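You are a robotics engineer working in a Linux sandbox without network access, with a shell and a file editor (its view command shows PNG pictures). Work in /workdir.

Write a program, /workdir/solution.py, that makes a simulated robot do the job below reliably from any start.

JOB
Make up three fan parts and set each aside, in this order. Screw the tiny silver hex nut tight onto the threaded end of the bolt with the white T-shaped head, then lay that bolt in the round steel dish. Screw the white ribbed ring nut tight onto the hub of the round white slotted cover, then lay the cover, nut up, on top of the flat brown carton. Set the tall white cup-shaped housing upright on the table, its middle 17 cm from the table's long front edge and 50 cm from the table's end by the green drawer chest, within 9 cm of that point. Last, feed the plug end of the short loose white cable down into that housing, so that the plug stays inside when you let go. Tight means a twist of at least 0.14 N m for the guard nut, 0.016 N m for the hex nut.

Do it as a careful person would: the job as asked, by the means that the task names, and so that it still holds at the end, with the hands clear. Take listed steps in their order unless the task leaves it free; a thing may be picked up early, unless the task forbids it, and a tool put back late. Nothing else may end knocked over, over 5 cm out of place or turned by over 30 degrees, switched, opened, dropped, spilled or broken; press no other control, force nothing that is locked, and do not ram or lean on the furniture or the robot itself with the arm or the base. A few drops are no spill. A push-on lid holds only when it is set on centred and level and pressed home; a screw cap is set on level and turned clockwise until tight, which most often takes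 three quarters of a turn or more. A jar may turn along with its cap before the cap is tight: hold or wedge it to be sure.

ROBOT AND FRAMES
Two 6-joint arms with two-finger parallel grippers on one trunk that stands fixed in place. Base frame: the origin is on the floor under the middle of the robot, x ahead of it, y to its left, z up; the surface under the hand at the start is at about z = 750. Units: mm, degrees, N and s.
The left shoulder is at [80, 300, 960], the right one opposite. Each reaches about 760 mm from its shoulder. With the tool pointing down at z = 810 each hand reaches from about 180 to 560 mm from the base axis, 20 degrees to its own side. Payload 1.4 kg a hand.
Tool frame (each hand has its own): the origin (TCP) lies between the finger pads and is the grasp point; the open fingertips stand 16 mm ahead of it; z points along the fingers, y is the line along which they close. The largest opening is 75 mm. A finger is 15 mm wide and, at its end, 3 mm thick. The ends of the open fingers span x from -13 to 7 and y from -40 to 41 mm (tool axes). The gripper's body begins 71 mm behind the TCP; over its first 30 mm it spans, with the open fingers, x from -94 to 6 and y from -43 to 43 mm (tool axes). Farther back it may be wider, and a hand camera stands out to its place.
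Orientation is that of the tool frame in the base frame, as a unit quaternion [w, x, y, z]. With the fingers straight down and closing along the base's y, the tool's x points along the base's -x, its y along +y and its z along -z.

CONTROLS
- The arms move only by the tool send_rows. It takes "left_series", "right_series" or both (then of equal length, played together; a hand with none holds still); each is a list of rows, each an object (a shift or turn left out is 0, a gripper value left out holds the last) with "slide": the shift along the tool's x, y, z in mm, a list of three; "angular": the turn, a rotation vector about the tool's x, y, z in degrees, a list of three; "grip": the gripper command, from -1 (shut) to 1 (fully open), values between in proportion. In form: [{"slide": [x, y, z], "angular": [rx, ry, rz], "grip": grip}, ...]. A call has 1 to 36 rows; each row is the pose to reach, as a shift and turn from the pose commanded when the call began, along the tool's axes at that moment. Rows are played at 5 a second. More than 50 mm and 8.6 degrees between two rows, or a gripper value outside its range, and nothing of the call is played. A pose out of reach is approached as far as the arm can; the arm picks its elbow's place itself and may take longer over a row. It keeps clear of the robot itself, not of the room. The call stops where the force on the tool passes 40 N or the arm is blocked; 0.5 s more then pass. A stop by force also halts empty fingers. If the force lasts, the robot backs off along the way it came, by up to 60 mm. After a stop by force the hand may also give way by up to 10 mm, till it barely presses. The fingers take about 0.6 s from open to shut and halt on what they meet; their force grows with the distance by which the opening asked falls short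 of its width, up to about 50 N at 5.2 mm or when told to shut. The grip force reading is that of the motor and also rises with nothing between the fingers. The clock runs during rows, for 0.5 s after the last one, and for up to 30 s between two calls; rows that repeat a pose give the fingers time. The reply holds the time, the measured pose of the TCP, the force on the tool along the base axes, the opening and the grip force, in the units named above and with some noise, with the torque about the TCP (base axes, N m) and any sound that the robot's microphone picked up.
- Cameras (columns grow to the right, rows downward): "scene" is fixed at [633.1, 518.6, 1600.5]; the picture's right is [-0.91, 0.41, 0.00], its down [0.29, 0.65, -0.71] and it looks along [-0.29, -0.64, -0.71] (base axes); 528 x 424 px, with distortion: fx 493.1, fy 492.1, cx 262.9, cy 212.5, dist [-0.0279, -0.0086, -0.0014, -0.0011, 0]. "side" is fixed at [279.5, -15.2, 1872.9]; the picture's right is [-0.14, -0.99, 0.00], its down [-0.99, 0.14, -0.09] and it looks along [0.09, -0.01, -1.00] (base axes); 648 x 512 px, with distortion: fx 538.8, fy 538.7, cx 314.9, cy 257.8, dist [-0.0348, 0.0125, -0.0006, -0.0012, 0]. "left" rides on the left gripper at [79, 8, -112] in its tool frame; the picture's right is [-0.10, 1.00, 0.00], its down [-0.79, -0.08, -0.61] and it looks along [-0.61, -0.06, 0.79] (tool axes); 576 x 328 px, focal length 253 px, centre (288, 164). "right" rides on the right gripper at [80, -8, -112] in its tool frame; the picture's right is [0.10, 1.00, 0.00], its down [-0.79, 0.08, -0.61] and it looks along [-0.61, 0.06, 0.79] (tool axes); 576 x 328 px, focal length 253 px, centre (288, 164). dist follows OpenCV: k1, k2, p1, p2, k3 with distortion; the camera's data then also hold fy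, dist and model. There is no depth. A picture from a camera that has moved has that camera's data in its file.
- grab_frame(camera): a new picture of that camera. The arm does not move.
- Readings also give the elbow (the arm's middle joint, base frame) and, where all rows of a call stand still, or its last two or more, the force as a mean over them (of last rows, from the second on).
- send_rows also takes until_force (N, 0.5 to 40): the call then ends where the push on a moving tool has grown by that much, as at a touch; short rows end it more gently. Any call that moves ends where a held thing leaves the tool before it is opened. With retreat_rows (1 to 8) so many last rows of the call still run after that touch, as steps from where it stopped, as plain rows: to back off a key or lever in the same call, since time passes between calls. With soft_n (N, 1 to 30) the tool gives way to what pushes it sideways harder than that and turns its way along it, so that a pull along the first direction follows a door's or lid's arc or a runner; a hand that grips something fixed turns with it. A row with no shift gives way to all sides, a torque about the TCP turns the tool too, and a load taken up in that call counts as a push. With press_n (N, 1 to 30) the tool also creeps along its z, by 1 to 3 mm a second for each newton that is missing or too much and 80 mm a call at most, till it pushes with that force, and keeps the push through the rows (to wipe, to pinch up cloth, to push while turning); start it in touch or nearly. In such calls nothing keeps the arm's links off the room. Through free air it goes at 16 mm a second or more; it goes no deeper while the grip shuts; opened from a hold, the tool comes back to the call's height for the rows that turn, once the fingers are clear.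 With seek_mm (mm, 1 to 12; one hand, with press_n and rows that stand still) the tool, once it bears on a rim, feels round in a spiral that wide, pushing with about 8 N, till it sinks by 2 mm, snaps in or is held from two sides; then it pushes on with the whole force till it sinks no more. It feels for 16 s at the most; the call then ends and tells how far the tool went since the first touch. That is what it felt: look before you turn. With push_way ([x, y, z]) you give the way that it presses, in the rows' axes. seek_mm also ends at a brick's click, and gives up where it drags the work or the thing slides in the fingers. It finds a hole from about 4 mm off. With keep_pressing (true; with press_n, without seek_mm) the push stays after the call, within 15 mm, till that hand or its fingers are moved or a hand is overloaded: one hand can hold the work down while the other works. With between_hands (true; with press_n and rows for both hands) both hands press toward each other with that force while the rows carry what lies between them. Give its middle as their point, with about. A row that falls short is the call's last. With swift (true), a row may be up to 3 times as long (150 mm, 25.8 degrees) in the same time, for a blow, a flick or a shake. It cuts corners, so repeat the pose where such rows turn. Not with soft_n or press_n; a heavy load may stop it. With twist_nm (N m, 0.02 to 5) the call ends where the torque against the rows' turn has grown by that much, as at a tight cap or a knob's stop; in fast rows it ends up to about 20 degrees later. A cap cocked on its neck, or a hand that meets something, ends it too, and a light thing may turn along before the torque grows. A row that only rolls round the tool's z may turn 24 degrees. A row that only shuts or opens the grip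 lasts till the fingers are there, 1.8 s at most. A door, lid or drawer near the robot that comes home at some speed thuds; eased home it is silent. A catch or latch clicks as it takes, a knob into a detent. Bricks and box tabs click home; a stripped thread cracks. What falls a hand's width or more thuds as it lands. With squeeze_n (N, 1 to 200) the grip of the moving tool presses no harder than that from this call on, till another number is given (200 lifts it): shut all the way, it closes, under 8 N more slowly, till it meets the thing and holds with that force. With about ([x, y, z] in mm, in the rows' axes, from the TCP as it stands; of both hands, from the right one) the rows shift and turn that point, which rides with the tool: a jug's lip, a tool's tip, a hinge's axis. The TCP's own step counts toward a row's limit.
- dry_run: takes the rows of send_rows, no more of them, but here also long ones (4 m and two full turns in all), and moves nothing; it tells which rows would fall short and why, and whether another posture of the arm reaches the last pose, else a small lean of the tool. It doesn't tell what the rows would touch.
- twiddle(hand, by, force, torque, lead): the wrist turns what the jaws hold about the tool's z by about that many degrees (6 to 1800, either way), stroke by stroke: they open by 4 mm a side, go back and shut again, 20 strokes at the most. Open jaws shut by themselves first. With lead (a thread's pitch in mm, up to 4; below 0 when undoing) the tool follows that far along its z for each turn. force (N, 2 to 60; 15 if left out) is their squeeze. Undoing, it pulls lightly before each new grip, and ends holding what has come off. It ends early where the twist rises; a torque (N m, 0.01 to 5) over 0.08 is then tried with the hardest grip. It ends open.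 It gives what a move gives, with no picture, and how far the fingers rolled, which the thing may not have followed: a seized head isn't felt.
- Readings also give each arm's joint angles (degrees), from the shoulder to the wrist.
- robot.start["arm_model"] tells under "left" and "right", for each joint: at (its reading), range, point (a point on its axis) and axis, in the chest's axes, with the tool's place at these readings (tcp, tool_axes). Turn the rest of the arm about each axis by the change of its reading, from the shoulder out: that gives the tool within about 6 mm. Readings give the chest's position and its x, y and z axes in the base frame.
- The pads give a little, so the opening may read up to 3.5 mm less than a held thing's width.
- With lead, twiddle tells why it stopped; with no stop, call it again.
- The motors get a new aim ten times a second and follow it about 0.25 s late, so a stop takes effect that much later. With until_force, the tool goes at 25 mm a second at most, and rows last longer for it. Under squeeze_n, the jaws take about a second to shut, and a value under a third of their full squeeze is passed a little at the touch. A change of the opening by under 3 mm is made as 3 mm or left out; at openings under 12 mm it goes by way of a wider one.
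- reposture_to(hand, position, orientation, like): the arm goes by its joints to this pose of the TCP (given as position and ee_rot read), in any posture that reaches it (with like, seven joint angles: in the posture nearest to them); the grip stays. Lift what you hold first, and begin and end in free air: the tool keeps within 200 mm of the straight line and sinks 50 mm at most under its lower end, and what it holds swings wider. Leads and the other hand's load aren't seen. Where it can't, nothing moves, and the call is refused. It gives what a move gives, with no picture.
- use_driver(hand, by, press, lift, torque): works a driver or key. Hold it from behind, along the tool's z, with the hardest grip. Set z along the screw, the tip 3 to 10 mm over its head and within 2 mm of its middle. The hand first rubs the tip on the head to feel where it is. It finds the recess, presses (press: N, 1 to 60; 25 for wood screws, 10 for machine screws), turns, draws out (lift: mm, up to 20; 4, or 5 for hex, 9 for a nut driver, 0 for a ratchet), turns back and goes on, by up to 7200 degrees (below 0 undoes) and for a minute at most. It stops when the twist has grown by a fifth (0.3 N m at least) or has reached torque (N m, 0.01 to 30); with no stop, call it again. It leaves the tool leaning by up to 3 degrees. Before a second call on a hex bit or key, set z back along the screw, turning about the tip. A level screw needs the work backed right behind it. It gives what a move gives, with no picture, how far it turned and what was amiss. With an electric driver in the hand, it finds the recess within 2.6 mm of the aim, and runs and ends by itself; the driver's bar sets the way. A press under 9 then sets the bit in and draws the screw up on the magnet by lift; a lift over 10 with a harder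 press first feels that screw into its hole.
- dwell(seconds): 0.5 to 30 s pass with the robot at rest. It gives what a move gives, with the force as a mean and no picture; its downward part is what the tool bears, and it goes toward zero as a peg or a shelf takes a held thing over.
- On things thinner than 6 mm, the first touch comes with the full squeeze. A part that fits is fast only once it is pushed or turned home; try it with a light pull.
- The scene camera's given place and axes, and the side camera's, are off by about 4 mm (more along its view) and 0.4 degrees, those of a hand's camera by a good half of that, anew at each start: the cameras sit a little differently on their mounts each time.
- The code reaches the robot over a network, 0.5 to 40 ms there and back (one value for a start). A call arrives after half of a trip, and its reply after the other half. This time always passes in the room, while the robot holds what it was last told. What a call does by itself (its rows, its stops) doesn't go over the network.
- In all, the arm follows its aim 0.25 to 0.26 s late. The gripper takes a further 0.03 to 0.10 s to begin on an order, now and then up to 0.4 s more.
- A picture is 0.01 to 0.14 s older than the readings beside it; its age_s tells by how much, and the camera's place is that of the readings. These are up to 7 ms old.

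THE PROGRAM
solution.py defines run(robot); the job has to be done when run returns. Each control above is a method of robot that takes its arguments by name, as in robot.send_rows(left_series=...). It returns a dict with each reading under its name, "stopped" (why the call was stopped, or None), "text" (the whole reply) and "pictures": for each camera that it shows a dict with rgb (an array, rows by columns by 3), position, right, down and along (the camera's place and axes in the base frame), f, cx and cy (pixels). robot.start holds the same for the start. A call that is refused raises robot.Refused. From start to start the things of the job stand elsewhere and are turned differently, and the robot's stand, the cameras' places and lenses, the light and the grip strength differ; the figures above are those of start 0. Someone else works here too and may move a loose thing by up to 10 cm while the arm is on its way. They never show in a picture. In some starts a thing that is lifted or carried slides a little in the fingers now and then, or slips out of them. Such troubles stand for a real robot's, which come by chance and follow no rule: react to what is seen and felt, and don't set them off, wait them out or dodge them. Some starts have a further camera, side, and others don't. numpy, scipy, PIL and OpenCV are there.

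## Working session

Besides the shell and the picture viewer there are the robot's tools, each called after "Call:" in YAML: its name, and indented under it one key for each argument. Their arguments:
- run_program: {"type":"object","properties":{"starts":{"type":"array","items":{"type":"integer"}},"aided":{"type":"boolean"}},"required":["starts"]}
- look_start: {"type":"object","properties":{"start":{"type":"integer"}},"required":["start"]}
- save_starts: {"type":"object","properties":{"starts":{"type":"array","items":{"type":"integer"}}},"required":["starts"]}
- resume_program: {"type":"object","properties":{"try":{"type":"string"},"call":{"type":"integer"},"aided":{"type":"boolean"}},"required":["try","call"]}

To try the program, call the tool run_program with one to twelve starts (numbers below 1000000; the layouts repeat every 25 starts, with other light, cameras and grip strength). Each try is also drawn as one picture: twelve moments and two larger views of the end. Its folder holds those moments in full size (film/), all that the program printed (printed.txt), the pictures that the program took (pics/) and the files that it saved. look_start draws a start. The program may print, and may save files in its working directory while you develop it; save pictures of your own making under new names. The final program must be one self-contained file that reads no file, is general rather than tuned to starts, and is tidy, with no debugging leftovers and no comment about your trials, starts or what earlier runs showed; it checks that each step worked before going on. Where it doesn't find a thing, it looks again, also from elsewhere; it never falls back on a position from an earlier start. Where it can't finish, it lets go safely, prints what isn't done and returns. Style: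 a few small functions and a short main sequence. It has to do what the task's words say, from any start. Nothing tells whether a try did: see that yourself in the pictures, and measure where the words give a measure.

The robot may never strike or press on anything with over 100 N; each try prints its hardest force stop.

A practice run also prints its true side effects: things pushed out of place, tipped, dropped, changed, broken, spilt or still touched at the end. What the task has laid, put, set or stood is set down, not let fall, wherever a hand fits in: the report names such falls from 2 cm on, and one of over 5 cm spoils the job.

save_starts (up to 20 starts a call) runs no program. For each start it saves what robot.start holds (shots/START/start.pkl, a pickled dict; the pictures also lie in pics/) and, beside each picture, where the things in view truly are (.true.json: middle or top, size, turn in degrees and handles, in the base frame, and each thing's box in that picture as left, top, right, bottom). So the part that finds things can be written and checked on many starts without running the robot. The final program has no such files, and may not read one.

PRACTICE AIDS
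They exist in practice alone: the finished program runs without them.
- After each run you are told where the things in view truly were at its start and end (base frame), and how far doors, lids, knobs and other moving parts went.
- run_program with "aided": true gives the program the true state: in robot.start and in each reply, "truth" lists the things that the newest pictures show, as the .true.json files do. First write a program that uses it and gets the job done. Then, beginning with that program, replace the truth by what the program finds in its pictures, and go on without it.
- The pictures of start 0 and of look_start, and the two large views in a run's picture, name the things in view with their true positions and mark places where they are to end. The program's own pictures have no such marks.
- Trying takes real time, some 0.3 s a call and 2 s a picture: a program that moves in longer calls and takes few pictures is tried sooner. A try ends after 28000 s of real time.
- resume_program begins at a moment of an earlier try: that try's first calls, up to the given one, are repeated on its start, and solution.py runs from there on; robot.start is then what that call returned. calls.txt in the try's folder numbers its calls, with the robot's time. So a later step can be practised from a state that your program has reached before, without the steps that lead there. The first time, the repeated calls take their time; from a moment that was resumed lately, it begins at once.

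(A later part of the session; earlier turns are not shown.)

```bash
cd /workdir/dev; cat core.py
```

```text
from collections import namedtuple
from itertools import combinations, islice, product

import cv2
import numpy as np
from scipy.ndimage import uniform_filter1d
from scipy.optimize import least_squares
from scipy.spatial.distance import cdist
from scipy.spatial.transform import Rotation

TABLE = 750.0
UP = np.array([0.0, 0.0, 1.0])
JOINTS = [0, 1, 3, 4, 5, 6]


class Trouble(Exception):
    """A step did not work out."""


class Unreachable(Trouble):
    """No arm gets there."""


# ---------------------------------------------------------------- poses

def turn(degrees):
    return cv2.Rodrigues(np.radians(np.asarray(degrees, float)))[0]


def turn_vector(matrix):
    return Rotation.from_matrix(matrix).as_rotvec(degrees=True)


def pose(position=(0, 0, 0), axes=np.eye(3)):
    matrix = np.eye(4)
    matrix[:3, :3], matrix[:3, 3] = axes, position
    return matrix


def small_pose(six):
    return pose(six[:3], turn(six[3:]))


def apply(frame, points):
    return np.asarray(points, float) @ frame[:3, :3].T + frame[:3, 3]


def gap(goal, now):
    """Shift (mm) and turn (degrees) from one pose to another, in base axes."""
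    return np.r_[goal[:3, 3] - now[:3, 3], turn_vector(goal[:3, :3] @ now[:3, :3].T)]


def shifted(frame, by):
    return pose(by) @ frame


def waypoints(start, goal, pace):
    way = gap(goal, start)
    count = int(max(norm(way[:3]) / pace, norm(way[3:]) / 6)) + 1
    return [pose(start[:3, 3] + part * way[:3], turn(part * way[3:]) @ start[:3, :3]) for part in np.arange(1, count + 1) / count]


def heading(degrees):
    return np.array([np.cos(np.radians(degrees)), np.sin(np.radians(degrees)), 0.0])


def bearing(vector):
    return np.degrees(np.arctan2(vector[1], vector[0]))


def wrapped(degrees, period=360):
    return (degrees + period / 2) % period - period / 2


def downward(yaw, ahead=0.0, aside=0.0):
    """Tool axes with the camera looking along yaw and the fingers leaning ahead and to the left."""
    return turn([0, 0, yaw]) @ turn([aside, -ahead, 0]) @ np.diag([-1.0, 1.0, -1.0])


inverse, norm = np.linalg.inv, np.linalg.norm


# ---------------------------------------------------------------- arms

class Arm:
    """One arm: its kinematics as read, their measured errors, and its moves (in true poses)."""

    # joint zeros, joint sag, base shift and tilt, tool shift and tilt
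    ERROR_SPREAD = np.array([1, 1.5, 2, 4, 3, 4, .01, 1, 1, 2, 2, 1, 15, 15, 10, .4, .4, .01, 4, 4, 4, .4, .4, .01])
    USUAL_ERRORS = np.r_[np.zeros(6), 0, -.3, -.2, -1.7, -2.2, -.3, 0, 0, -5, 0, 0, 0, -1.7, .3, -1.9, 0, 0, 0]
    MARGIN = np.array([[6, -6], [6, -6], [34, -6], [6, -6], [6, -6], [4, -4]])  # to the joints' limits and a straight elbow
    WIGGLE = np.array([1, 1, -1, 1, 1, 1.0])
    # spheres (x, y, z, radius; tool axes) round the gripper's body and camera, and round its fingers
    BODY = np.array([[-22, 0, -100, 42], [-62, 0, -100, 42], [-44, 0, -160, 46], [79, 0, -112, 24], [35, 0, -130, 30.0]])
    FINGERS = np.array([[0, 25, 0, 17], [0, -25, 0, 17], [-20, 0, -42, 40.0]])

    def __init__(self, bench, name):
        robot = self.robot = bench.robot
        self.bench, self.name, self.side = bench, name, 1 if name == "left" else -1
        model, chest = robot.start["arm_model"][name], np.array(robot.start["chest position"])
        self.zero, self.limits, self.axes = (np.array(model[key])[JOINTS] for key in ("at", "range", "axis"))
        self.axes /= norm(self.axes, axis=1, keepdims=True)
        self.points = np.array(model["point"])[JOINTS] + chest
        self.home = pose(model["tcp"] + chest, Rotation.from_matrix(np.transpose(model["tool_axes"])).as_matrix())
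        self.errors, self.fixes, self.load, self.adrift = self.USUAL_ERRORS, [], None, False
        self.note(robot.start)
        self.aim = self.reading
        self.given_mount = inverse(self.reading) @ camera_pose(robot.start["pictures"][name])
        self.mount = self.given_mount

    def chain(self, angles):
        """The tool's pose, and each joint's axis and a point on it."""
        frame, axes, points = np.eye(4), [], []
        for axis, point, angle in zip(self.axes, self.points, angles - self.zero):
            axes.append(frame[:3, :3] @ axis)
            points.append(apply(frame, point))
            spin = turn(axis * angle)
            frame = frame @ pose(point - spin @ point, spin)
        return frame @ self.home, np.array(axes), np.array(points)

    def true_pose(self, angles, errors=None):
        zeros, sag, base, tool = np.split(self.errors if errors is None else errors, 4)
        frame, axes, points = self.chain(angles)
        lever = np.cross(axes, apply(frame, [-35, 0, -120]) - points)[:, 2] / 300
        foot = pose(self.points[0])
        return foot @ small_pose(base) @ inverse(foot) @ self.chain(angles + zeros + sag * lever)[0] @ small_pose(tool)

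    def outward(self, place):
        return bearing(place[:3, 3] - self.points[0])

    def solve(self, goal, seed=None, margin=1.0, as_read=False):
        """Joint angles for a pose, or None where it is out of reach."""
        angles = np.array([self.outward(goal), 40, 90, 30, 90, 0] if seed is None else seed)
        weights = np.array([1, 1, 1, 4, 4, 4.0])
        for _ in range(18):
            frame, axes, points = self.chain(angles)
            miss = gap(goal, frame if as_read else self.true_pose(angles)) * weights
            if abs(miss).max() < 0.03:
                return angles
            rates = np.c_[np.radians(np.cross(axes, frame[:3, 3] - points)), axes].T * weights[:, None]
            step = np.linalg.solve(rates.T @ rates + 0.02 * np.eye(6), rates.T @ miss)
            angles = np.clip(angles + step * min(1, 25 / abs(step).max()), *(self.limits + margin * self.MARGIN).T)
        return None

    def note(self, reply):
        w, x, y, z = reply[self.name + "_ee_rot"]
        self.reading = pose(reply[self.name + "_position"], Rotation.from_quat([x, y, z, w]).as_matrix())
        self.angles = np.array(reply[self.name + "_joint angles"])[JOINTS]
        self.angles = self.angles_at(self.reading)
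        self.opening, self.force, self.moment = (np.array(reply[self.name + key]) for key in ("_grip_width", "_ft_force", "_moment"))
        self.reply = reply  #DEV

    def angles_at(self, reading):
        angles = self.solve(reading, self.angles, margin=-0.5, as_read=True)
        return self.angles if angles is None else angles

    @property
    def tool(self):
        return self.true_pose(self.angles)

    @property
    def aimed(self):
        return self.true_pose(self.angles_at(self.aim))

    @property
    def other(self):
        return self.bench.right if self is self.bench.left else self.bench.left

    def row(self, reading):
        step = inverse(self.aim) @ reading
        return {"slide": step[:3, 3].tolist(), "angular": turn_vector(step[:3, :3]).tolist()}

    def play(self, postures, opening=None, **options):
        """Send the joints through these postures, one a row."""
        grip = {} if opening is None else {"grip": float(np.clip(opening / 37.5 - 1, -1, 1))}
        for first in range(0, len(postures), 36):
            aims = [self.chain(angles)[0] for angles in postures[first:first + 36]]
            reply = self.robot.send_rows(**{self.name + "_series": [{**self.row(aim), **grip} for aim in aims]}, **options)
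            stop = reply["stopped"] or next((line for line in reply["text"].splitlines() if "out of reach" in line), None)
            for arm in self.bench.arms:
                arm.note(reply)
                if stop:
                    arm.aim, arm.adrift = arm.reading, True
            if stop:
                raise Trouble(stop)
            self.aim = aims[-1]

    def between(self, start, end, pace=40.0):
        """Postures along a joint move, each within a row's reach of the one before."""
        count = 1
        while True:
            postures = np.linspace(start, end, count + 1)
            frames = [self.chain(angles)[0] for angles in postures]
            steps = np.array([gap(a, b) for a, b in zip(frames, frames[1:])])
            excess = max(norm(steps[:, :3], axis=1).max() / pace, norm(steps[:, 3:], axis=1).max() / 8,
                         abs(end - start)[:5].max() / count / 7)
            if excess <= 1:
                return list(postures[1:])
            count = max(count + 1, int(count * excess))

    def reach(self, goal, seed=None):
        angles = self.solve(goal, seed, margin=0.35)
        if angles is None:
            raise Trouble(f"the {self.name} arm can't reach {goal[:3, 3].round()}")
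        return angles

    def line(self, goal, pace):
        """Postures that take the tool along a straight line, from the present aim to the goal."""
        return self.trace(waypoints(self.aimed, goal, pace))

    def trace(self, frames):
        postures = [self.angles_at(self.aim)]
        for frame in frames:
            postures.append(self.reach(frame, postures[-1]))
        return postures[1:]

    def glide(self, goal, pace=30.0, opening=None, **options):
        postures = self.line(goal, pace)
        self.play(postures + postures[-1:] * 2, opening, **options)

    def grip(self, opening, **options):
        self.play([self.angles_at(self.aim)] * 5, opening, **options)

    def settle(self, goal, tolerance=1.5, tries=4):
        """Come to rest at a pose nearby. Returns how far off the tool is."""
        angles = self.reach(goal)
        for _ in range(tries):
            self.play(self.between(self.angles_at(self.aim), angles, 15) + self.wiggle(angles))
            miss = norm(gap(goal, self.tool)[:3])
            if miss < tolerance:
                break
        return miss

    def wiggle(self, angles, size=1.2, rows=12):
        """A fading to and fro about a posture, which leaves the joints' friction at rest in its middle."""
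        return [angles + self.WIGGLE * size * (1 - k / rows) * (-1) ** k for k in range(rows + 1)]

    def spheres(self, angles, whole=True):
        """Spheres that stand for the arm; if whole, also for its fingers and what they hold."""
        hand = np.vstack([self.BODY, self.FINGERS, *([self.load.bulk] if self.load else [])]) if whole else self.BODY
        forearm = np.linspace(*self.chain(angles)[2][2:4], 5)
        return np.vstack([np.c_[apply(self.true_pose(angles), hand[:, :3]), hand[:, 3]], np.c_[forearm, [42] * 5]])

    def clearance(self, angles, whole=True):
        spheres = self.spheres(angles, whole)
        return (self.bench.room(spheres[:, :3]) - spheres[:, 3]).min()

    def meets_body(self, angles):
        """Whether this posture, or one a little nearer, would run into the robot itself."""
        spheres = self.spheres(angles, whole=False)[:len(self.BODY)]
        if (spheres[:, 0] - spheres[:, 3]).min() > 215:
            return False
        way = [self.chain(posture - [0, 16, 0, 0, 0, 0])[0] for posture in np.linspace(self.angles, angles, 8)]
        way += [self.chain(posture)[0] for posture in self.wiggle(angles, 1.6)[:2]] + [shifted(self.chain(angles)[0], [-10, 0, -4])]
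        rows = [self.row(frame) for frame in way]
        return "robot's body" in self.robot.dry_run(**{self.name + "_series": rows})["text"]

    def travel(self, goal, opening=None):
        """Go to a pose by the joints, with the arm raised on the way as far as it takes to clear everything."""
        start, end = self.angles_at(self.aim), self.reach(goal)
        others = self.other.spheres(self.other.angles)
        def room(angles):
            own = self.spheres(angles)[:, None]
            return min(self.clearance(angles), (norm(own[..., :3] - others[:, :3], axis=2) - own[..., 3] - others[:, 3]).min())
        enough, routes = min(30, room(start) - 3, room(end) - 3), []
        for rise, fall in ((0, 0), (8, 8), (16, 0), (0, 16), (16, 16), (26, 26), (38, 38)):
            stations = [start, start - [0, rise, 0, 0, 0, 0], end - [0, fall, 0, 0, 0, 0], end]
            route = [angles for a, b in zip(stations, stations[1:]) for angles in self.between(a, b)]
            route = list(uniform_filter1d([start] + route + [end] * 3, 4, axis=0, mode="nearest"))
            routes.append((min(map(room, route)), route))
            if routes[-1][0] > enough:
                break
        least, route = max(routes, key=lambda entry: entry[0])
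        if least < enough: log('tight route', self.name, least, enough)  #DEV
        self.play(route, opening)
        if self.adrift:
            self.anchor()

    def anchor(self):
        """After a stop the robot's commanded pose is not known; set it anew."""
        x, y, z, w = Rotation.from_matrix(self.aim[:3, :3]).as_quat()
        self.note(self.robot.reposture_to(hand=self.name, position=self.aim[:3, 3].tolist(), orientation=[w, x, y, z],
                                          like=np.insert(self.angles, 2, 0).tolist()))
        self.adrift = False

    def fit_errors(self):
        """Fit the errors to the camera poses that were measured, trusting the newest most."""
        def misfit(errors):
            misses = np.array([gap(seen, self.true_pose(angles, errors) @ self.mount) for angles, seen in self.fixes])
            misses[-1] *= 4
            return np.r_[(misses / SLACK).ravel(), (errors - self.USUAL_ERRORS) / self.ERROR_SPREAD]
        self.errors = least_squares(misfit, self.errors, x_scale=self.ERROR_SPREAD, max_nfev=4).x


# ---------------------------------------------------------------- pictures

def camera_pose(picture):
    axes = np.transpose([picture["right"], picture["down"], picture["along"]])
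    return pose(picture["position"], Rotation.from_matrix(axes).as_matrix())


def picture_layers(rgb, clear):
    """Maps of a picture in which one sort of thing stands out."""
    shade, palest = np.log(rgb.mean(2, dtype=np.float32) + 10), np.float32(rgb.min(2))
    colour = np.log(cv2.GaussianBlur(np.float32(rgb), (0, 0), 0.7) + 10)
    white = np.clip((palest / np.percentile(palest[clear], 30) - 1) / 2, 0, 1)
    ridges = cv2.dilate(cv2.morphologyEx(shade, cv2.MORPH_TOPHAT, np.ones((5, 5))), np.ones((2, 2)))
    holes = cv2.GaussianBlur(cv2.morphologyEx(shade, cv2.MORPH_BLACKHAT, np.ones((9, 9))), (0, 0), 2)
    layers = {"shade": shade, "white": white, "ridges": np.minimum(ridges / 0.35, 1),
              "slots": np.minimum(holes / 0.2, 1) * cv2.GaussianBlur(white, (0, 0), 3),
              "brown": np.clip(colour @ [1.5, 0, -1.5], 0, 1), "green": colour @ [-0.75, 1, -0.25]}
    return {name: np.float32(layer) for name, layer in layers.items()}


class View:
    """A picture of a hand camera, with the best known pose of that camera."""

    # corners of a finger in tool axes, y counted from its gripping face
    FINGER = np.array([[7, 0, 16], [7, 3, 16], [-3, 0, 16], [7, 21, -45], [7, 25, -62], [7, 0, -62], [-50, 0, -35.0]])

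    def __init__(self, arm):
        picture = arm.robot.grab_frame(camera=arm.name)["pictures"][arm.name]
        self.arm, self.rgb = arm, np.asarray(picture["rgb"], np.uint8)[:240]
        self.focal, self.centre = picture["f"], np.array([picture["cx"], picture["cy"]]) - 0.5
        self.angles = arm.angles_at(camera_pose(picture) @ inverse(arm.given_mount))
        self.camera = arm.true_pose(self.angles) @ arm.mount
        self.clear = np.ones(self.rgb.shape[:2], np.uint8)
        fingers = [(self.FINGER + [0, arm.opening / 2, 0]) * [1, side, 1] for side in (1, -1)]
        for corners in fingers + ([arm.load.bulk[:, :3]] if arm.load and arm.load.kind is not HOUSING else []):
            outline = cv2.convexHull(np.int32(np.clip(self.pixels(corners, arm.mount), -999, 999).round()))
            cv2.fillConvexPoly(self.clear, outline, 0)
            cv2.polylines(self.clear, [outline], True, 0, 5)
        self.layers = picture_layers(self.rgb, self.clear > 0)

    def pixels(self, points, camera=None):
        local = apply(inverse(self.camera if camera is None else camera), points)
        return self.centre + self.focal * local[..., :2] / np.maximum(local[..., 2:], 1e-3)

    def rays(self, pixels):
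        """Directions of pixels in the camera's axes."""
        flat = (np.asarray(pixels) - self.centre) / self.focal
        return np.concatenate([flat, np.ones_like(flat[..., :1])], -1)

    def sample(self, points, layer, steepness=0.5):
        """What a layer of the picture shows at a grid of points, and which of them it shows well."""
        places = np.float32(np.clip(self.pixels(points), -99, 9999))
        values = cv2.remap(self.layers[layer], places, None, cv2.INTER_LINEAR)
        offsets = self.camera[:3, 3] - points
        steep = offsets[..., 2] > steepness * norm(offsets, axis=-1)
        on_table = points[..., 0] > self.arm.bench.front + 3
        return values, (cv2.remap(self.clear, places, None, cv2.INTER_NEAREST) > 0) & steep & on_table


def meet_level(cameras, rays, height=TABLE):
    """Where rays (in camera axes) meet a level plane."""
    rays = np.einsum("...ij,...j->...i", cameras[..., :3, :3], rays)
    return cameras[..., :3, 3] + rays * (height - cameras[..., 2:3, 3]) / rays[..., 2:]


def level_grid(centre, half, step, height=TABLE):
    """Points of a level raster: columns run along x, rows along y."""
    xs, ys = (np.arange(-h, h + step / 2, step) + c for c, h in zip(centre, np.broadcast_to(half, 2)))
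    return np.stack(np.broadcast_arrays(xs, ys[:, None], height), -1)


def on_grid(grid, cells):
    """The points at (column, row) cells of a raster."""
    cells = np.asarray(cells, float)
    return grid[0, 0] + cells[..., :1] * (grid[0, 1] - grid[0, 0]) + cells[..., 1:] * (grid[1, 0] - grid[0, 0])


def peak(scores):
    """The best score, and its (column, row) to a fraction of a cell."""
    _, best, _, (x, y) = cv2.minMaxLoc(scores)
    if not (0 < x < scores.shape[1] - 1 and 0 < y < scores.shape[0] - 1):
        return best, np.array([x, y], float)
    before, after = scores[[y, y - 1], [x - 1, x]], scores[[y, y + 1], [x + 1, x]]
    return best, [x, y] + (after - before) / (2 * (2 * best - before - after) + 1e-9)


# ---------------------------------------------------------------- calibration on the table's grain

GRAIN_GRID = level_grid((500, -50), (340, 500), 1.25)


def grain(view):
    """The fine mottling of the bare table seen from above, and where it is seen."""
    shade, seen = view.sample(GRAIN_GRID, "shade")
    if seen.sum() < 500:
        return np.zeros_like(shade), np.zeros_like(seen)
    bright = seen & (shade > np.percentile(shade[seen], 35) + 0.5)
    seen &= cv2.dilate(np.uint8(bright), np.ones((9, 9))) == 0
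    weight = np.float32(seen)
    fine, coarse = (cv2.GaussianBlur(shade * weight, (0, 0), s) / (cv2.GaussianBlur(weight, (0, 0), s) + 1e-4) for s in (1.1, 5))
    return np.clip(fine - coarse, -0.06, 0.06) * weight, seen


def match_grain(first, second, search, half=18, spacing=26):
    """Points of the table that show the same grain in two top views."""
    cover = [cv2.blur(np.float32(seen), (2 * half + 1,) * 2) for _, seen in (first, second)]
    pairs = []
    for y, x in np.argwhere(((cover[0] > 0.8) & (cover[1] > 0.6))[::spacing, ::spacing]) * spacing:
        if min(x, y) < half or y + half >= len(cover[0]) or x + half >= len(cover[0].T):
            continue
        left, top = max(0, x - half - search), max(0, y - half - search)
        area = second[0][top:y + half + search + 1, left:x + half + search + 1]
        patch = first[0][y - half:y + half + 1, x - half:x + half + 1]
        score, cell = peak(cv2.matchTemplate(area, patch, cv2.TM_CCOEFF_NORMED))
        if score > 0.45:
            pairs.append([(x, y), cell + (left + half, top + half)])
    pairs = np.float32(pairs).reshape(-1, 2, 2)
    agree = np.zeros(len(pairs), bool)
    if len(pairs) >= 6:
        fit, votes = cv2.estimateAffine2D(pairs[:, 0].copy(), pairs[:, 1].copy(), ransacReprojThreshold=1 + search / 20)
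        if fit is not None and votes.sum() >= 6 and abs(fit[:, :2] - np.eye(2)).max() < 0.3:
            agree = votes.ravel() > 0
    return on_grid(GRAIN_GRID, pairs[agree, 0]), on_grid(GRAIN_GRID, pairs[agree, 1])


def robust_fit(misfit, start, data, scale, rounds=8):
    """Least squares in which the first `data` misfits count less the farther they are beyond `scale`."""
    values = np.array(start, float)
    for count in range(rounds):
        misses = misfit(values)
        if count % 4 == 0:
            rates = np.transpose([misfit(values + step) - misses for step in np.eye(len(values)) * 1e-3]) / 1e-3
        weights = np.ones(len(misses))
        weights[:data] = 1 / (1 + (misses[:data] / max(scale, 3 * np.median(abs(misses[:data])))) ** 2)
        values -= np.linalg.solve(rates.T * weights @ rates, rates.T @ (weights * misses))
    return values


SLACK = np.array([0.7, 0.7, 0.7, 0.15, 0.15, 0.15])


def shared_points(views, search):
    """For each point of the table that two views share: the numbers of both views, and its ray in each."""
    grains, owners, rays = [grain(view) for view in views], [], []
    for pair in combinations(range(len(views)), 2):
        points = match_grain(grains[pair[0]], grains[pair[1]], search, spacing=36)
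        owners += [pair] * len(points[0])
        rays += zip(*(views[k].rays(views[k].pixels(p)) for k, p in zip(pair, points)))
    if len(owners) < 100:
        raise Trouble("the table shows too little grain to calibrate on")
    return np.transpose(owners), np.swapaxes(rays, 0, 1)


def calibrate(arms, views):
    """Find the arms' errors that make all views agree on the table's grain. Returns a map of that grain."""
    def cameras(values):
        errors = dict(zip(arms, Arm.USUAL_ERRORS + values[:48].reshape(2, -1) * Arm.ERROR_SPREAD))
        return np.array([view.arm.true_pose(view.angles, errors[view.arm]) @ view.arm.mount @ small_pose(slack * SLACK)
                         for view, slack in zip(views, values[48:].reshape(-1, 6))])

    def misfit(values):
        points = meet_level(cameras(values)[owners], rays)
        return np.r_[(points[0] - points[1])[:, :2].ravel() / 0.5, values]

    values = np.zeros(48 + 6 * len(views))
    for search in (45, 10, 4):
        owners, rays = shared_points(views, search)
        values = robust_fit(misfit, values, 2 * owners.shape[1], 1.0)
        for view, camera in zip(views, cameras(values)):
            view.camera = camera
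    for arm, errors in zip(arms, values[:48].reshape(2, -1)):
        arm.errors = Arm.USUAL_ERRORS + errors * Arm.ERROR_SPREAD
        arm.fixes = [(view.angles, view.camera) for view in views if view.arm is arm]
    shades, seen = map(sum, zip(*map(grain, views)))
    return np.float32(shades / np.maximum(seen, 1)), seen > 0


def located_view(arm):
    """A new picture; the table's grain in it corrects its camera pose and the errors of the arm."""
    view = View(arm)
    for search in (8, 3):
        seen, known = match_grain(grain(view), arm.bench.grain, search, half=14, spacing=14)
        if len(seen) < 12:
            log('not located')  #DEV
            return view
        rays, start = view.rays(view.pixels(seen)), view.camera
        def misfit(six):
            return np.r_[(meet_level(start @ small_pose(six), rays) - known)[:, :2].ravel() / 0.4, six / SLACK / 3]
        view.camera = start @ small_pose(robust_fit(misfit, np.zeros(6), 2 * len(seen), 1.0))
    log('located', len(seen), gap(view.camera, arm.true_pose(view.angles) @ arm.mount))  #DEV
    arm.fixes.append((view.angles, view.camera))
    arm.fit_errors()
    return view


def fingertip(view, corner):
    """The pixel of a dark finger's tip against a bright background."""
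    expected = view.pixels(corner, view.arm.mount)
    patch = cv2.resize(cv2.getRectSubPix(np.exp(view.layers["shade"]), (24, 24), tuple(expected)), None, fx=8, fy=8, interpolation=cv2.INTER_CUBIC)
    dark, bright = np.percentile(patch, [3, 90])
    rows, columns = np.nonzero(patch < (dark + bright) / 2)
    return expected + (np.array([columns[rows < rows.min() + 12].mean(), rows.min()]) + 0.5) / 8 - 12


def sight_fingers(arm):
    """Find where the camera truly sits on the hand, from the fingertips seen against the wall."""
    corners, pixels = [], []
    for opening in (75, 50, 25):
        arm.grip(opening)
        view = View(arm)
        for side in (1, -1):
            corners.append([6.5, side * (arm.opening / 2 + 1.75), 16])
            pixels.append(fingertip(view, corners[-1]))
    def misfit(shift):
        return np.r_[(view.pixels(corners, pose(shift) @ arm.given_mount) - pixels).ravel() / 0.5, shift / 2.5]
    shift = robust_fit(misfit, np.zeros(3), 12, 2.0)
    arm.mount = pose(shift) @ arm.given_mount
    arm.grip(75)
```

```bash
cd /workdir/dev; cat see.py
```

```text
# ---------------------------------------------------------------- finding things

def band(value, low, high):
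    return (low < value) & (value < high)


def bolt_shape(x, y, radius, angle):
    head = (abs(y) < 16.5) & band(x + 0.15 * abs(y), -4.5, 7.5)
    return np.maximum(head, 0.6 * ((abs(y) < 2.7) & band(x, 0, 37)))


def around_bolt_head(x, y, radius, angle):
    return (abs(y) < 25) & band(x, -14, 15)


def around_bolt_shank(x, y, radius, angle):
    return (abs(y) < 10) & band(x, 12, 43)


def hex_nut_shape(x, y, radius, angle):
    return 0.8 * ((radius > 2.6) & (radius * np.cos(np.radians((angle + 30) % 60 - 30)) < 5))


def ring_nut_shape(x, y, radius, angle):
    ribs = band(radius, 13.5, 23.5) & (radius * abs(np.sin(np.radians((angle + 22.5) % 45 - 22.5))) < 1.2)
    return np.maximum(band(radius, 13.5, 18) | ribs, 0.5 * band(radius, 13.5, 23))


def cover_shape(x, y, radius, angle):
    return band(radius, 22, 47) + 0.6 * band(radius, 47, 58) + 0.5 * (radius <= 22)


def dish_shape(x, y, radius, angle):
    return 0.5 * (radius < 59) + 0.15 * band(radius, 55, 59)


def housing_shape(x, y, radius, angle):
    return 0.7 * (abs(np.where(abs(angle) < 25, x - 63.5, radius - 58)) < 2)


def carton_shape(x, y, radius, angle):
    return 0.5 * ((abs(x) < 135) & (abs(y) < 75))


def ring_hole_shape(x, y, radius, angle):
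    return 0.8 * (np.minimum(radius - 2, np.hypot(x + 8, y)) < 17) - 0.8 * (np.maximum(radius, np.hypot(x + 8.5, y) + 1) < 13.5)


def nut_face_shape(x, y, radius, angle):
    return 0.5 * band(radius, 3.0, 4.5)


# A shape is drawn in the level plane at `height`, `half` a side wide, and repeats every `period` degrees.
# A thing's bulk is a box with rounded corners: half length, half width, radius, top.
Kind = namedtuple("Kind", "name shape layer height half step period least bulk")
BOLT = Kind("bolt", bolt_shape, "shade", 761, 42, 1.0, 360, 0.72, (0, 0, 20, 762))
HEX_NUT = Kind("hex nut", hex_nut_shape, "white", 754.7, 12, 0.8, 60, 0.79, (0, 0, 6, 755))
RING_NUT = Kind("ring nut", ring_nut_shape, "white", 763.5, 32, 1.0, 45, 0.6, (0, 0, 25, 764))
COVER = Kind("cover", cover_shape, "slots", 762, 75, 1.5, 1, 0.62, (0, 0, 70, 782))
DISH = Kind("dish", dish_shape, "white", 768, 72, 2.0, 1, 0.6, (0, 0, 59, 770))
HOUSING = Kind("housing", housing_shape, "ridges", 898, 72, 1.5, 360, 0.3, (0, 0, 66, 912))
CARTON = Kind("carton", carton_shape, "brown", 800, 160, 4.0, 180, 0.6, (135, 75, 0, 800))
CABLE = Kind("cable", None, "shade", 753, 110, 1.0, 360, 0.6, (0, 0, 20, 756))
RING_HOLE = Kind("ring nut's hole", ring_hole_shape, "shade", 763.5, 18, 0.8, 1, 0.3, None)
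NUT_FACE = Kind("hex nut's face", nut_face_shape, "shade", 755, 5.5, 0.25, 1, 0.1, None)

BOLT_PARTS = around_bolt_head, around_bolt_shank
WORK_AREA = (490, -60), (330, 500)
CABLE_POINTS = 36  # the whole cable is longer than so many steps of 5 mm


def top_view(views, grid, layer):
    """What most of the views show at the points of a raster, and which points any of them shows."""
    image, shown = np.zeros((2, *grid.shape[:2]), np.float32)
    for top in range(0, len(grid), 64):
        rows = slice(top, top + 64)
        samples = [view.sample(grid[rows], layer, 0.3 if grid[0, 0, 2] > 790 else 0.45) for view in views]
        counts = np.sum([seen for _, seen in samples], 0)
        ordered = np.sort([np.where(seen, values, np.inf) for values, seen in samples], 0)
        middle = np.take_along_axis(ordered, np.maximum(counts - 1, 0)[None] // 2, 0)[0]
        image[rows], shown[rows] = np.where(counts > 0, middle, 0), counts > 0
    return image, shown


def above_ground(shade, seen, width):
    """How much brighter than their surroundings the cells of a raster are, where narrower than so many cells."""
    disc = cv2.getStructuringElement(cv2.MORPH_ELLIPSE, (width, width))
    return cv2.morphologyEx(np.where(seen, shade, shade.max()), cv2.MORPH_TOPHAT, disc) * seen


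def template(shape, half, yaw, step):
    cells = np.ceil(half / step)
    fine = (np.arange(6 * cells + 3) - 3 * cells - 1) * step / 3
    x, y, _ = np.moveaxis(np.dstack([*np.meshgrid(fine, fine), np.zeros((len(fine),) * 2)]) @ turn([0, 0, yaw]), 2, 0)
    shade = np.float32(shape(x, y, np.hypot(x, y), np.degrees(np.arctan2(y, x))))
    return cv2.GaussianBlur(shade, (0, 0), np.clip(2.1 / step, 1.5, 5))[1::3, 1::3].copy()


def likeness(image, seen, pattern, window):
    """How well each place of a raster matches a pattern within a window, counting only what is seen."""
    def sums(values, weights):
        return cv2.matchTemplate(values, weights * window, cv2.TM_CCORR)
    count = np.maximum(sums(seen, 1), 1)
    mean = sums(image, 1) / count
    spread = np.maximum(sums(image ** 2, 1) - count * mean ** 2, 1e-4 * window.sum())
    total, energy = sums(seen, pattern), sums(seen, pattern ** 2)
    common, own = sums(image, pattern) - mean * total, np.maximum(energy - total ** 2 / count, 1e-2)
    shown = np.minimum(count / window.sum() + 0.2, energy / (pattern ** 2 * window).sum())
    return common / np.sqrt(own * spread) * np.clip(common / own / 0.3, 0, 1) * np.clip(shown / 0.7, 0, 1)


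def best_match(kind, views, centre, half, step, yaws, doubt=None):
    """Score, yaw and place of the best likeness to a shape. A bolt has to match by its head and by its shank."""
    grid = level_grid(centre[:2], np.add(half, kind.half), step, kind.height)
    image, seen = top_view(views, grid, kind.layer)
    if kind is BOLT:
        image = np.minimum(np.expm1(above_ground(image, seen, int(30 / step) + 1)) / 2, 1)
    matches, border = [], int(np.ceil(kind.half / step))
    inner = grid[border:-border, border:-border]
    penalty = np.float32(doubt(inner.reshape(-1, 3)).reshape(inner.shape[:2]) if doubt else 0)
    for yaw in yaws:
        pattern = template(kind.shape, kind.half, yaw, step)
        windows = [template(part, kind.half, yaw, step) for part in BOLT_PARTS] if kind is BOLT else [np.ones_like(pattern)]
        scores = [np.maximum(likeness(image, seen, pattern, window), 1e-3) for window in windows]
        score, cell = peak(1 / np.mean(np.reciprocal(scores), 0) - penalty)
        matches.append((score, yaw, on_grid(inner, cell)))
    return max(matches, key=lambda match: match[0])


def find(kind, views, centre, half, doubt=None):
    """The pose of a thing that lies in this part of the table, or None. `doubt` marks down the scores of unlikely points."""
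    _, yaw, place = best_match(kind, views, centre, half, kind.step, np.arange(0, kind.period, 10), doubt)
    yaws = yaw + np.arange(-9, 10, 1.5) if kind.period > 1 else [0]
    score, yaw, place = best_match(kind, views, place, 4 * kind.step, kind.step / 2, yaws)
    log(kind.name, place, yaw, round(score, 2))  #DEV
    return pose(place, turn([0, 0, yaw])) if score > kind.least else None


def table_corner(views):
    """The x of the table's front edge and the y of its end by the drawer chest."""
    def edge(grid, layer, sign, limit):
        image, seen = top_view(views, grid, layer)
        rise = np.clip(sign * (image[:, 3:] - image[:, :-3]), -limit, limit) * seen[:, 3:] * seen[:, :-3]
        return on_grid(grid, [np.convolve(rise.mean(0), [1, 2, 1], "same").argmax() + 1.5, 0])
    front = edge(level_grid((280, -50), (170, 350), 2), "white", -1, 0.3)[0]
    end = edge(level_grid((front + 160, 490), (140, 170), 2).swapaxes(0, 1).copy(), "green", 1, 0.04)[1]
    return front, end


def covered_points(views, front):
    """Points of the table that something bulky covers: it is much brighter or darker than the table."""
    grid = level_grid((front + 300, -100), (280, 600), 2, TABLE + 10)
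    shade, seen = top_view(views, grid, "shade")
    covered = np.uint8((abs(shade - np.median(shade[seen > 0])) > 0.45) & (seen > 0))
    return grid[::5, ::5][cv2.morphologyEx(covered, cv2.MORPH_OPEN, np.ones((9, 9)))[::5, ::5] > 0]


def slender(shade, seen, width, least=CABLE.least):
    """The cells of a raster that belong to something bright and narrower than so many cells."""
    return np.uint8(above_ground(shade, seen, width) > least)


def centre_line(outline):
    """Points 5 mm apart along the middle of a long, thin outline, and its width at each."""
    spread = sum(norm(np.roll(outline, k, 0) - np.roll(outline, -k, 0), axis=1) for k in range(4, 25, 4))  # least at the two ends
    outline, spread = (np.roll(values, -spread.argmin(), 0) for values in (outline, spread))
    third = len(outline) // 3
    last = third + spread[third:-third].argmin()
    side, other = outline[:last + 1], np.vstack([outline[last:], outline[:1]])
    across = other[cdist(side, other).argmin(1)]
    middle = uniform_filter1d(np.c_[(side + across) / 2, norm(side - across, axis=1) + 1], 7, axis=0, mode="nearest")
    along = np.r_[0, norm(np.diff(middle[:, :3], axis=0), axis=1).cumsum()]
    line = np.transpose([np.interp(np.arange(0, along[-1], 5), along, column) for column in middle.T])
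    return line[:, :3], line[:, 3]


def trace_cable(views, centre, half, front):
    """Points of the cable from its plug on: a thin bright line with one thick end, whole or cut off by the table's edge."""
    grid = level_grid(centre[:2], np.add(half, CABLE.half), 1, CABLE.height)
    outlines = cv2.findContours(slender(*top_view(views, grid, CABLE.layer), 19), cv2.RETR_EXTERNAL, cv2.CHAIN_APPROX_NONE)[0]
    lines = [centre_line(on_grid(grid, outline[:, 0])) for outline in outlines if 70 < len(outline) < 600]
    found = [(0, np.zeros((0, 3)))]
    for points, widths in lines + [(points[::-1], widths[::-1]) for points, widths in lines]:
        if 8 < len(points) < 47 and 3.5 < np.percentile(widths[7:], 75) < 8.5 and points[:, 0].max() > front + 30:
            swell, cut = widths[1:5].mean() / np.median(widths[7:]), points[[0, -1], 0] < front + 18
            if swell > 1.2 and widths[1:5].mean() > 7 and (cut[1] or len(points) > CABLE_POINTS) or cut[0] and len(points) > 30:
                found.append((len(points) + swell, points))
                log('line', len(points), points[0], points[-1], widths[1:5].mean().round(1), np.percentile(widths[7:], [50, 75]))  #DEV
    return max(found, key=lambda entry: entry[0])[1]


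def contrast_in_dish(view, dish):
    """How much the brightness varies on the dish's floor: an empty floor is even."""
    grid = level_grid(dish[:2, 3], 32, 1, TABLE + 5)
    shade = view.sample(grid, "shade")[0][norm(grid[..., :2] - dish[:2, 3], axis=2) < 30]
    return np.ptp(np.percentile(shade, [1, 99]))


def shank_pixels(view, ends):
    """Where a picture shows the two ends of the bolt's shank, which stands out by its greenish sheen."""
    expected = view.pixels(ends)
    corner = np.int32(expected.mean(0)) - 50
    green = cv2.getRectSubPix(view.layers["green"], (101, 101), (corner + 50.0).tolist())
    pixels = np.dstack(np.mgrid[:101, :101][::-1]) + corner
    radii = 2.75 * view.focal / norm(ends - view.camera[:3, 3], axis=1)
    def rod(four):
        a, b = four.reshape(2, 2)
        part = np.clip((pixels - a) @ (b - a) / norm(b - a) ** 2, 0, 1)
        outside = norm(pixels - a - part[..., None] * (b - a), axis=-1) - np.interp(part, [0, 1], radii)
        return np.float32(np.clip(0.5 - outside / 2.5, 0, 1))
    score, cell = peak(cv2.matchTemplate(green, rod(expected)[28:-28, 36:-36], cv2.TM_CCOEFF_NORMED))
    if score < 0.5:
        raise Trouble("the bolt's shank is not to be seen")
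    start = (expected + cell - (36, 28)).ravel()
    near = cv2.dilate(rod(start), np.ones((9, 9))) > 0
    def misfit(four):
        shade = rod(four)[near]
        return np.polyval(np.polyfit(shade, green[near], 1), shade) - green[near]
    return least_squares(misfit, start, diff_step=1e-4).x.reshape(2, 2)


def crossing(views, pixels, weights):
    """The point nearest to the rays of these pixels."""
    rays = np.array([view.camera[:3, :3] @ view.rays(pixel) for view, pixel in zip(views, pixels)])
    rays /= norm(rays, axis=1, keepdims=True)
    across = (np.eye(3) - rays[:, :, None] * rays[:, None]) * np.reshape(weights, (-1, 1, 1))
    return np.linalg.solve(across.sum(0), np.einsum("nij,nj->i", across, [view.camera[:3, 3] for view in views]))
```

```bash
cd /workdir/dev; cat move.py
```

```text
# ---------------------------------------------------------------- the bench and the things on it

# x, y (for the left arm), z, yaw, lean ahead, lean aside
SURVEY = [(300, 300, 965, 0, 0, 0), (250, 330, 965, -85, 0, 0), (330, 130, 965, -90, 0, 10), (260, 110, 965, -10, 0, 0),
          (340, 160, 965, 60, 0, -10), (430, 140, 965, 10, 15, -15), (420, 330, 965, -80, 0, 20), (200, 150, 965, -40, 0, 10),
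          (280, 200, 920, -25, 0, 35), (250, 130, 920, -40, 0, -35), (400, 60, 965, -120, 0, 50), (400, 60, 965, 45, 0, -50),
          (220, 100, 955, -60, -15, 0), (400, 200, 1040, -15, 25, 0)]
SEARCH_ORDER = [CARTON, HOUSING, COVER, DISH, RING_NUT, BOLT, HEX_NUT, CABLE]
BEAM = (145, 450, 855)  # how far it reaches ahead, aside and up
CLUTTER_TOP = TABLE + 80


def park(arm):
    """Draw an arm back and aside; what it holds stays over the table."""
    x, y = (max(arm.bench.front + 60, 230), 350) if arm.load else (230, 420)
    rest = pose([x, arm.side * y, 965], downward(arm.side * 30))
    if norm(gap(rest, arm.tool)) > 25:
        arm.travel(rest)


def survey_views(arm, stations, picture):
    views = []
    for x, y, z, yaw, ahead, aside in stations:
        frame = pose([x, arm.side * y, z], downward(arm.side * yaw, ahead, arm.side * aside))
        if arm.solve(frame) is not None:
            arm.travel(frame)
            views.append(picture(arm))
    park(arm)
    return views


def search_views(arm):
    """Pictures of this arm's half of the table."""
    park(arm.other)
    return survey_views(arm, SURVEY[:8] + SURVEY[-1:], located_view)


class Bench:
    """The two arms, the table's edges, and the places where the things were last seen."""

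    def __init__(self, robot):
        self.robot, self.places, self.front, self.end = robot, {}, 0, None
        self.cable = self.clutter = np.zeros((0, 3))  # points of the cable, and of things that are no part of the job
        self.hex_turned = self.ring_turned = 0  # degrees by which each nut has been run down
        self.arms = self.left, self.right = Arm(self, "left"), Arm(self, "right")

    def survey(self):
        for arm in self.arms:
            arm.glide(shifted(arm.tool, 80 * UP))
            arm.travel(pose([480, arm.side * 300, 1000], downward(0, 60)))
            sight_fingers(arm)
            park(arm)
        views = survey_views(self.right, SURVEY, View) + survey_views(self.left, SURVEY, View)
        self.grain = calibrate(self.arms, views)
        self.front, self.end = table_corner(views)
        log('edges', self.front, self.end)  #DEV
        self.clutter = covered_points(views, self.front)
        for kind in SEARCH_ORDER:
            self.notice(kind, views, *WORK_AREA)

    def room(self, points):
        """How far points are from the table, the things on it and the beam that carries the arms."""
        distances = [points[:, 2] - TABLE, norm(np.maximum(abs(points) - BEAM, 0), axis=1),
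                     np.hypot(nearest(points, self.clutter), np.maximum(points[:, 2] - CLUTTER_TOP, 0))]
        for kind, place in self.places.items():
            above = points[:, 2] - (kind.bulk[3] + place[2, 3] - kind.height)
            distances.append(np.hypot(beside(kind, place, points), np.maximum(above, 0)))
        return np.min(distances, 0)

    def spots(self, kind, wish, margin=20):
        """Free places on the table for a thing, the nearest to a wished one first."""
        points = level_grid(wish[:2], 240, 20, kind.height).reshape(-1, 3)
        room = [beside(other, place, points) for other, place in self.places.items() if other is not kind]
        room += [points[:, 0] - self.front, nearest(points, self.cable), nearest(points, self.clutter)]
        points = points[np.min(room, 0) > kind.bulk[2] + margin]
        return points[np.argsort(norm(points[:, :2] - wish[:2], axis=1))]

    def finds(self, kind):
        """Whether a thing's place is known; if it is lost, the free arms search for it."""
        arms = [arm for arm in (self.right, self.left) if not arm.load]
        return kind in self.places or any(self.notice(kind, search_views(arm), *WORK_AREA) for arm in arms)

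    def place_of(self, kind):
        if not self.finds(kind):
            raise Trouble(f"the {kind.name} is not to be found")
        return self.places[kind]

    def notice(self, kind, views, centre, half=125):
        """Note where the views show a thing: not where a bigger one stands, and rather where it was than elsewhere."""
        def doubt(points):
            taken = [beside(other, self.places[other], points) < 8 for other in SEARCH_ORDER[:min(SEARCH_ORDER.index(kind), 3)]
                     if other in self.places]
            moved = norm(points[:, :2] - self.places[kind][:2, 3], axis=1) > 12 * kind.step if kind in self.places else 0
            return sum(taken, np.zeros(len(points))) + 0.12 * moved
        if kind is CABLE:
            for group in [views] + [[view] for view in views if len(views) > 1]:  # where it arches, merged views lose it
                self.cable = trace_cable(group, centre, half, self.front)
                if len(self.cable):
                    break
            place = pose(self.cable.mean(0)) if len(self.cable) else None
        else:
            place = find(kind, views, centre, half, doubt)
        if place is not None:
            self.places[kind] = place
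            self.clutter = self.clutter[beside(kind, place, self.clutter) > (0 if kind is CABLE else 70)]
        return place is not None


def beside(kind, place, points):
    """How far points are from a thing, seen from above."""
    (x, y, _), (length, width, radius, _) = abs(apply(inverse(place), points)).T, kind.bulk
    return np.maximum(np.hypot(np.maximum(x - length, 0), np.maximum(y - width, 0)) - radius, 0)


def nearest(points, others):
    return cdist(points[:, :2], others[:, :2]).min(1, initial=999)


def first_clear(arm, frames, heights=(0,), whole=False, least=6, margin=1.0):
    """The first of these poses which the arm can take, at each height above it, without touching anything."""
    for frame in frames:
        postures = (arm.solve(shifted(frame, height * UP), margin=margin) for height in heights)
        if all(angles is not None and arm.clearance(angles, whole) > least and not arm.meets_body(angles) for angles in postures):
            return frame
    return None


def look_from(arm, point, swerve=0, distance=150):
    """A picture taken with the fingers pointing at a place."""
    frames = (pose(point, downward(arm.outward(pose(point)) + swerve, lean)) @ pose([np.interp(lean, [20, 40], [0.27, -0.07]) * back, 0, -back])
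              for lean in range(-10, 71, 10) for back in (distance, distance + 60))
    frame = first_clear(arm, frames, whole=True, least=22)
    if frame is None:
        return []
    arm.travel(frame)
    return [located_view(arm)]


def look_at(arm, kind):
    """Look where a thing is now: from one side, from more sides, and at last all over the table."""
    bench, views = arm.bench, []
    point = bench.place_of(kind)[:3, 3]
    for swerve in (0, 45, -45):
        views += look_from(arm, point, swerve, 260 if kind in (CARTON, CABLE) else 150)
        if views and bench.notice(kind, views, point):
            return bench.places[kind]
    del bench.places[kind]
    return bench.place_of(kind)


# ---------------------------------------------------------------- picking up and setting down

# height of the pads, opening before, least and most opening when held, step between the yaws that suit
Grip = namedtuple("Grip", "height opening least most step")
GRIPS = {BOLT: Grip(758, 52, 28, 36, 180), HEX_NUT: Grip(752, 26, 8, 12.5, 60), RING_NUT: Grip(759, 70, 38, 52, 22.5),
         COVER: Grip(779, 72, 20, 52, 15), HOUSING: Grip(878, 44, 1.0, 12, 10), CABLE: Grip(753, 32, 0.4, 14, 180)}
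PAD = np.array([2.5, 0, 10])
HOVER, SKIM = 60, 22  # heights at which things are carried; the top-heavy housing only skims the table
Load = namedtuple("Load", "kind held grasp bulk")


def grasps(arm, kind, place, lean):
    """Tool poses that grip a thing, the handiest first."""
    grip, yaw, outward = GRIPS[kind], bearing(place[:3, 0]), arm.outward(place)
    yaws = wrapped(np.arange(0, 360, grip.step) + yaw + 30 * (kind is HEX_NUT) - outward) + outward
    for way in sorted(yaws, key=lambda way: abs(way - outward))[:7]:
        point = np.r_[place[:2, 3], grip.height + place[2, 3] - kind.height]
        if kind is not HOUSING:
            yield pose(point, downward(way, lean)) @ pose(-PAD)
        for side in (90, -90) if kind is HOUSING else ():
            if 55 < abs(wrapped(way + side - yaw)) < 130:  # plain wall, away from the bulge and the notch
                yield pose(point + 58 * heading(way + side), downward(way, lean)) @ pose(-PAD)


def releases(arm, place, grasp, target):
    """Tool poses that set a thing, gripped so, down at a point."""
    for swerve in (0, 25, -25, 50, -50, 80, -80, 105, -105):
        spin = arm.outward(pose(target)) + swerve - bearing(-grasp[:3, 0])
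        yield pose(target, turn([0, 0, spin])) @ pose(-place[:3, 3]) @ grasp


def upright_grasp(arm, kind, place):
    """A grasp with the fingers straight down; a bolt's shank points away from the camera."""
    frames = (frame for frame in grasps(arm, kind, place, 0) if kind is not BOLT or frame[:3, 0] @ place[:3, 0] < 0)
    return first_clear(arm, frames, (HOVER, -8))


def land(arm, grasp, tolerance):
    """Come down onto a grasp; where the joints' friction leaves the hand beside it, do so again with an offset."""
    offset = -3 * heading(arm.outward(grasp))
    arm.glide(shifted(grasp, 15 * UP), 15)
    for _ in range(3):
        arm.settle(shifted(grasp, offset + 7 * UP), tolerance / 2, 2)
        arm.glide(shifted(grasp, offset - 5 * UP), 3)
        miss = gap(grasp, arm.tool)[:3]
        log('landed', miss)  #DEV
        if norm(miss[:2]) < tolerance:
            break
        offset = offset + miss * [0.7, 0.7, 0]


def hover(arm, frame, opening):
    """Go above a pose; an empty hand that leans stays back a little, so that its camera sees the place."""
    above = shifted(frame, HOVER * UP)
    back = None if arm.load else first_clear(arm, [shifted(above, -HOVER * frame[:3, 2] * [1, 1, 0])])
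    arm.travel(above if back is None else back, opening)


def approach(bench, kind, plan):
    """Hover over the pose that the plan gives for a thing's place, till a close look confirms that place.

    The plan returns an arm, a pose and whatever else; so does this, with the pose corrected."""
    for _ in range(6):
        before = bench.place_of(kind)
        arm, frame, *rest = plan(before)
        park(arm.other)
        hover(arm, frame, None if arm.load else 75)
        seen = bench.notice(kind, [located_view(arm)], before[:3, 3])
        place = bench.places[kind] if seen else look_at(arm, kind)
        spin = wrapped(bearing(place[:3, 0]) - bearing(before[:3, 0])) if kind is BOLT else 0
        if norm(place[:3, 3] - before[:3, 3]) < 10 and abs(spin) < 12:
            frame = pose(place[:3, 3], turn([0, 0, spin])) @ pose(-before[:3, 3]) @ frame
            if not seen:
                hover(arm, frame, None)
            return arm, frame, *rest
        if seen and kind is HOUSING:
            look_at(arm, kind)
    raise Trouble(f"the {kind.name} does not keep its place")


def pick_up(arm, kind, grasp):
    """Grip a thing, which the fingers centre between them, and lift it."""
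    grip, place = GRIPS[kind], arm.bench.places[kind]
    arm.grip(grip.opening)
    land(arm, grasp, 2.5 if kind is HEX_NUT else 4)
    arm.grip(0, squeeze_n=200)
    log('holding', kind.name, arm.opening)  #DEV
    if not grip.least < arm.opening < grip.most:
        raise Trouble(f"the fingers missed the {kind.name}")
    held = inverse(arm.tool) @ place
    held[1, 3] *= kind is HOUSING
    outline = [np.r_[(place[:3, 3] + kind.bulk[2] * heading(way))[:2], z] for way in range(0, 360, 30) for z in (TABLE, kind.bulk[3])]
    arm.load = Load(kind, held, arm.tool, np.c_[apply(inverse(arm.tool), outline), np.zeros(len(outline))])
    del arm.bench.places[kind]
    arm.glide(shifted(grasp, (SKIM if kind is HOUSING else HOVER) * UP), 12)


def seen_in_hand(arm, kind, views):
    """Where pictures show the middle of a thing that was picked up with the fingers straight down, in the tool's axes."""
    grasp = pose(arm.load.grasp[:3, 3], downward(0))
    for view in views:
        view.camera, view.clear = grasp @ arm.mount, np.ones_like(view.clear)
    place = find(kind, views, (grasp @ arm.load.held)[:3, 3], 14 * kind.step)
    if place is None:
        raise Trouble(f"the {kind.name} is not to be seen between the fingers")
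    return apply(inverse(grasp), place[:3, 3]) * [1, 0, 1]


def lay_down(arm, release):
    """From above, lower what the hand holds until it rests, let go and lift the hand clear."""
    kind, rest = arm.load.kind, release @ arm.load.held
    arm.glide(shifted(release, 14 * UP), 12)
    arm.glide(shifted(release, -8 * UP), 3)
    log('set down', kind.name, gap(release, arm.tool), arm.force)  #DEV
    arm.glide(shifted(release, -2 * UP))
    arm.bench.places[kind], arm.load = pose(rest[:3, 3], turn([0, 0, bearing(rest[:3, 0])])), None
    arm.grip(min(arm.opening + 20, 75))
    arm.glide(shifted(release, HOVER * UP), 12)


def set_down(arm, release):
    low = waypoints(arm.aimed, shifted(release, SKIM * UP), 14)
    if arm.load.kind is HOUSING and all(first_clear(arm, [frame], whole=True, margin=0.5) is not None for frame in low[::2]):
        arm.play(arm.trace(low))
    else:
        arm.travel(shifted(release, HOVER * UP))
    lay_down(arm, release)


def find_release(arm, place, grasp, targets, suits):
    frames = (frame for target in targets for frame in releases(arm, place, grasp, target))
    return first_clear(arm, (frame for frame in frames if suits(frame @ inverse(grasp) @ place)), (HOVER, -8))


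def put_aside(arm, wish=None):
    """Set what the hand holds down on a free spot, by default near where it came from."""
    if arm.load:
        kind, held, grasp, _ = arm.load
        spots = arm.bench.spots(kind, grasp[:3, 3] if wish is None else wish)[:60:4]
        release = find_release(arm, grasp @ held, grasp, spots, lambda place: True)
        set_down(arm, grasp if release is None else release)


def move(bench, kind, targets, suits=lambda place: True):
    """Take a thing to one of the targets, with either hand, as upright as the reach allows."""
    def plan(place):
        arms = sorted((arm for arm in bench.arms if not arm.load), key=lambda arm: norm(place[:3, 3] - arm.points[0]))
        for lean, arm in product(range(0, 56 if kind is HOUSING else 36, 11), arms):
            grasp = first_clear(arm, grasps(arm, kind, place, lean), (HOVER, -8))
            release = None if grasp is None else find_release(arm, place, grasp, targets, suits)
            if release is not None:
                return arm, grasp, release
        raise Unreachable(f"no arm can move the {kind.name} there")
    arm, grasp, release = approach(bench, kind, plan)
    pick_up(arm, kind, grasp)
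    set_down(arm, shifted(release, (arm.load.grasp - grasp)[2, 3] * UP))
    return arm


def bring_near(arm, kind, suits):
    """Move a thing to the nearest free spot at which it suits this arm."""
    bench, place = arm.bench, arm.bench.place_of(kind)
    wish = arm.points[0] + min(norm(place[:2, 3] - arm.points[0, :2]), 400) * heading(arm.outward(place))
    handy = pose(axes=turn([0, 0, arm.outward(place)]))
    spots = (spot for spot in bench.spots(kind, wish) if suits(shifted(handy, spot)))
    move(bench, kind, list(islice(spots, 0, 12, 4)), suits)


def take(arm, kind):
    """Pick a thing up with the fingers straight down; bring it within reach first if need be."""
    def plan(place):
        grasp = upright_grasp(arm, kind, place)
        if grasp is None:
            raise Unreachable(f"the {kind.name} is out of the {arm.name} arm's reach")
        return arm, grasp
    try:
        _, grasp = approach(arm.bench, kind, plan)
    except Unreachable:
        bring_near(arm, kind, lambda place: upright_grasp(arm, kind, place) is not None)
        _, grasp = approach(arm.bench, kind, plan)
    pick_up(arm, kind, grasp)
```

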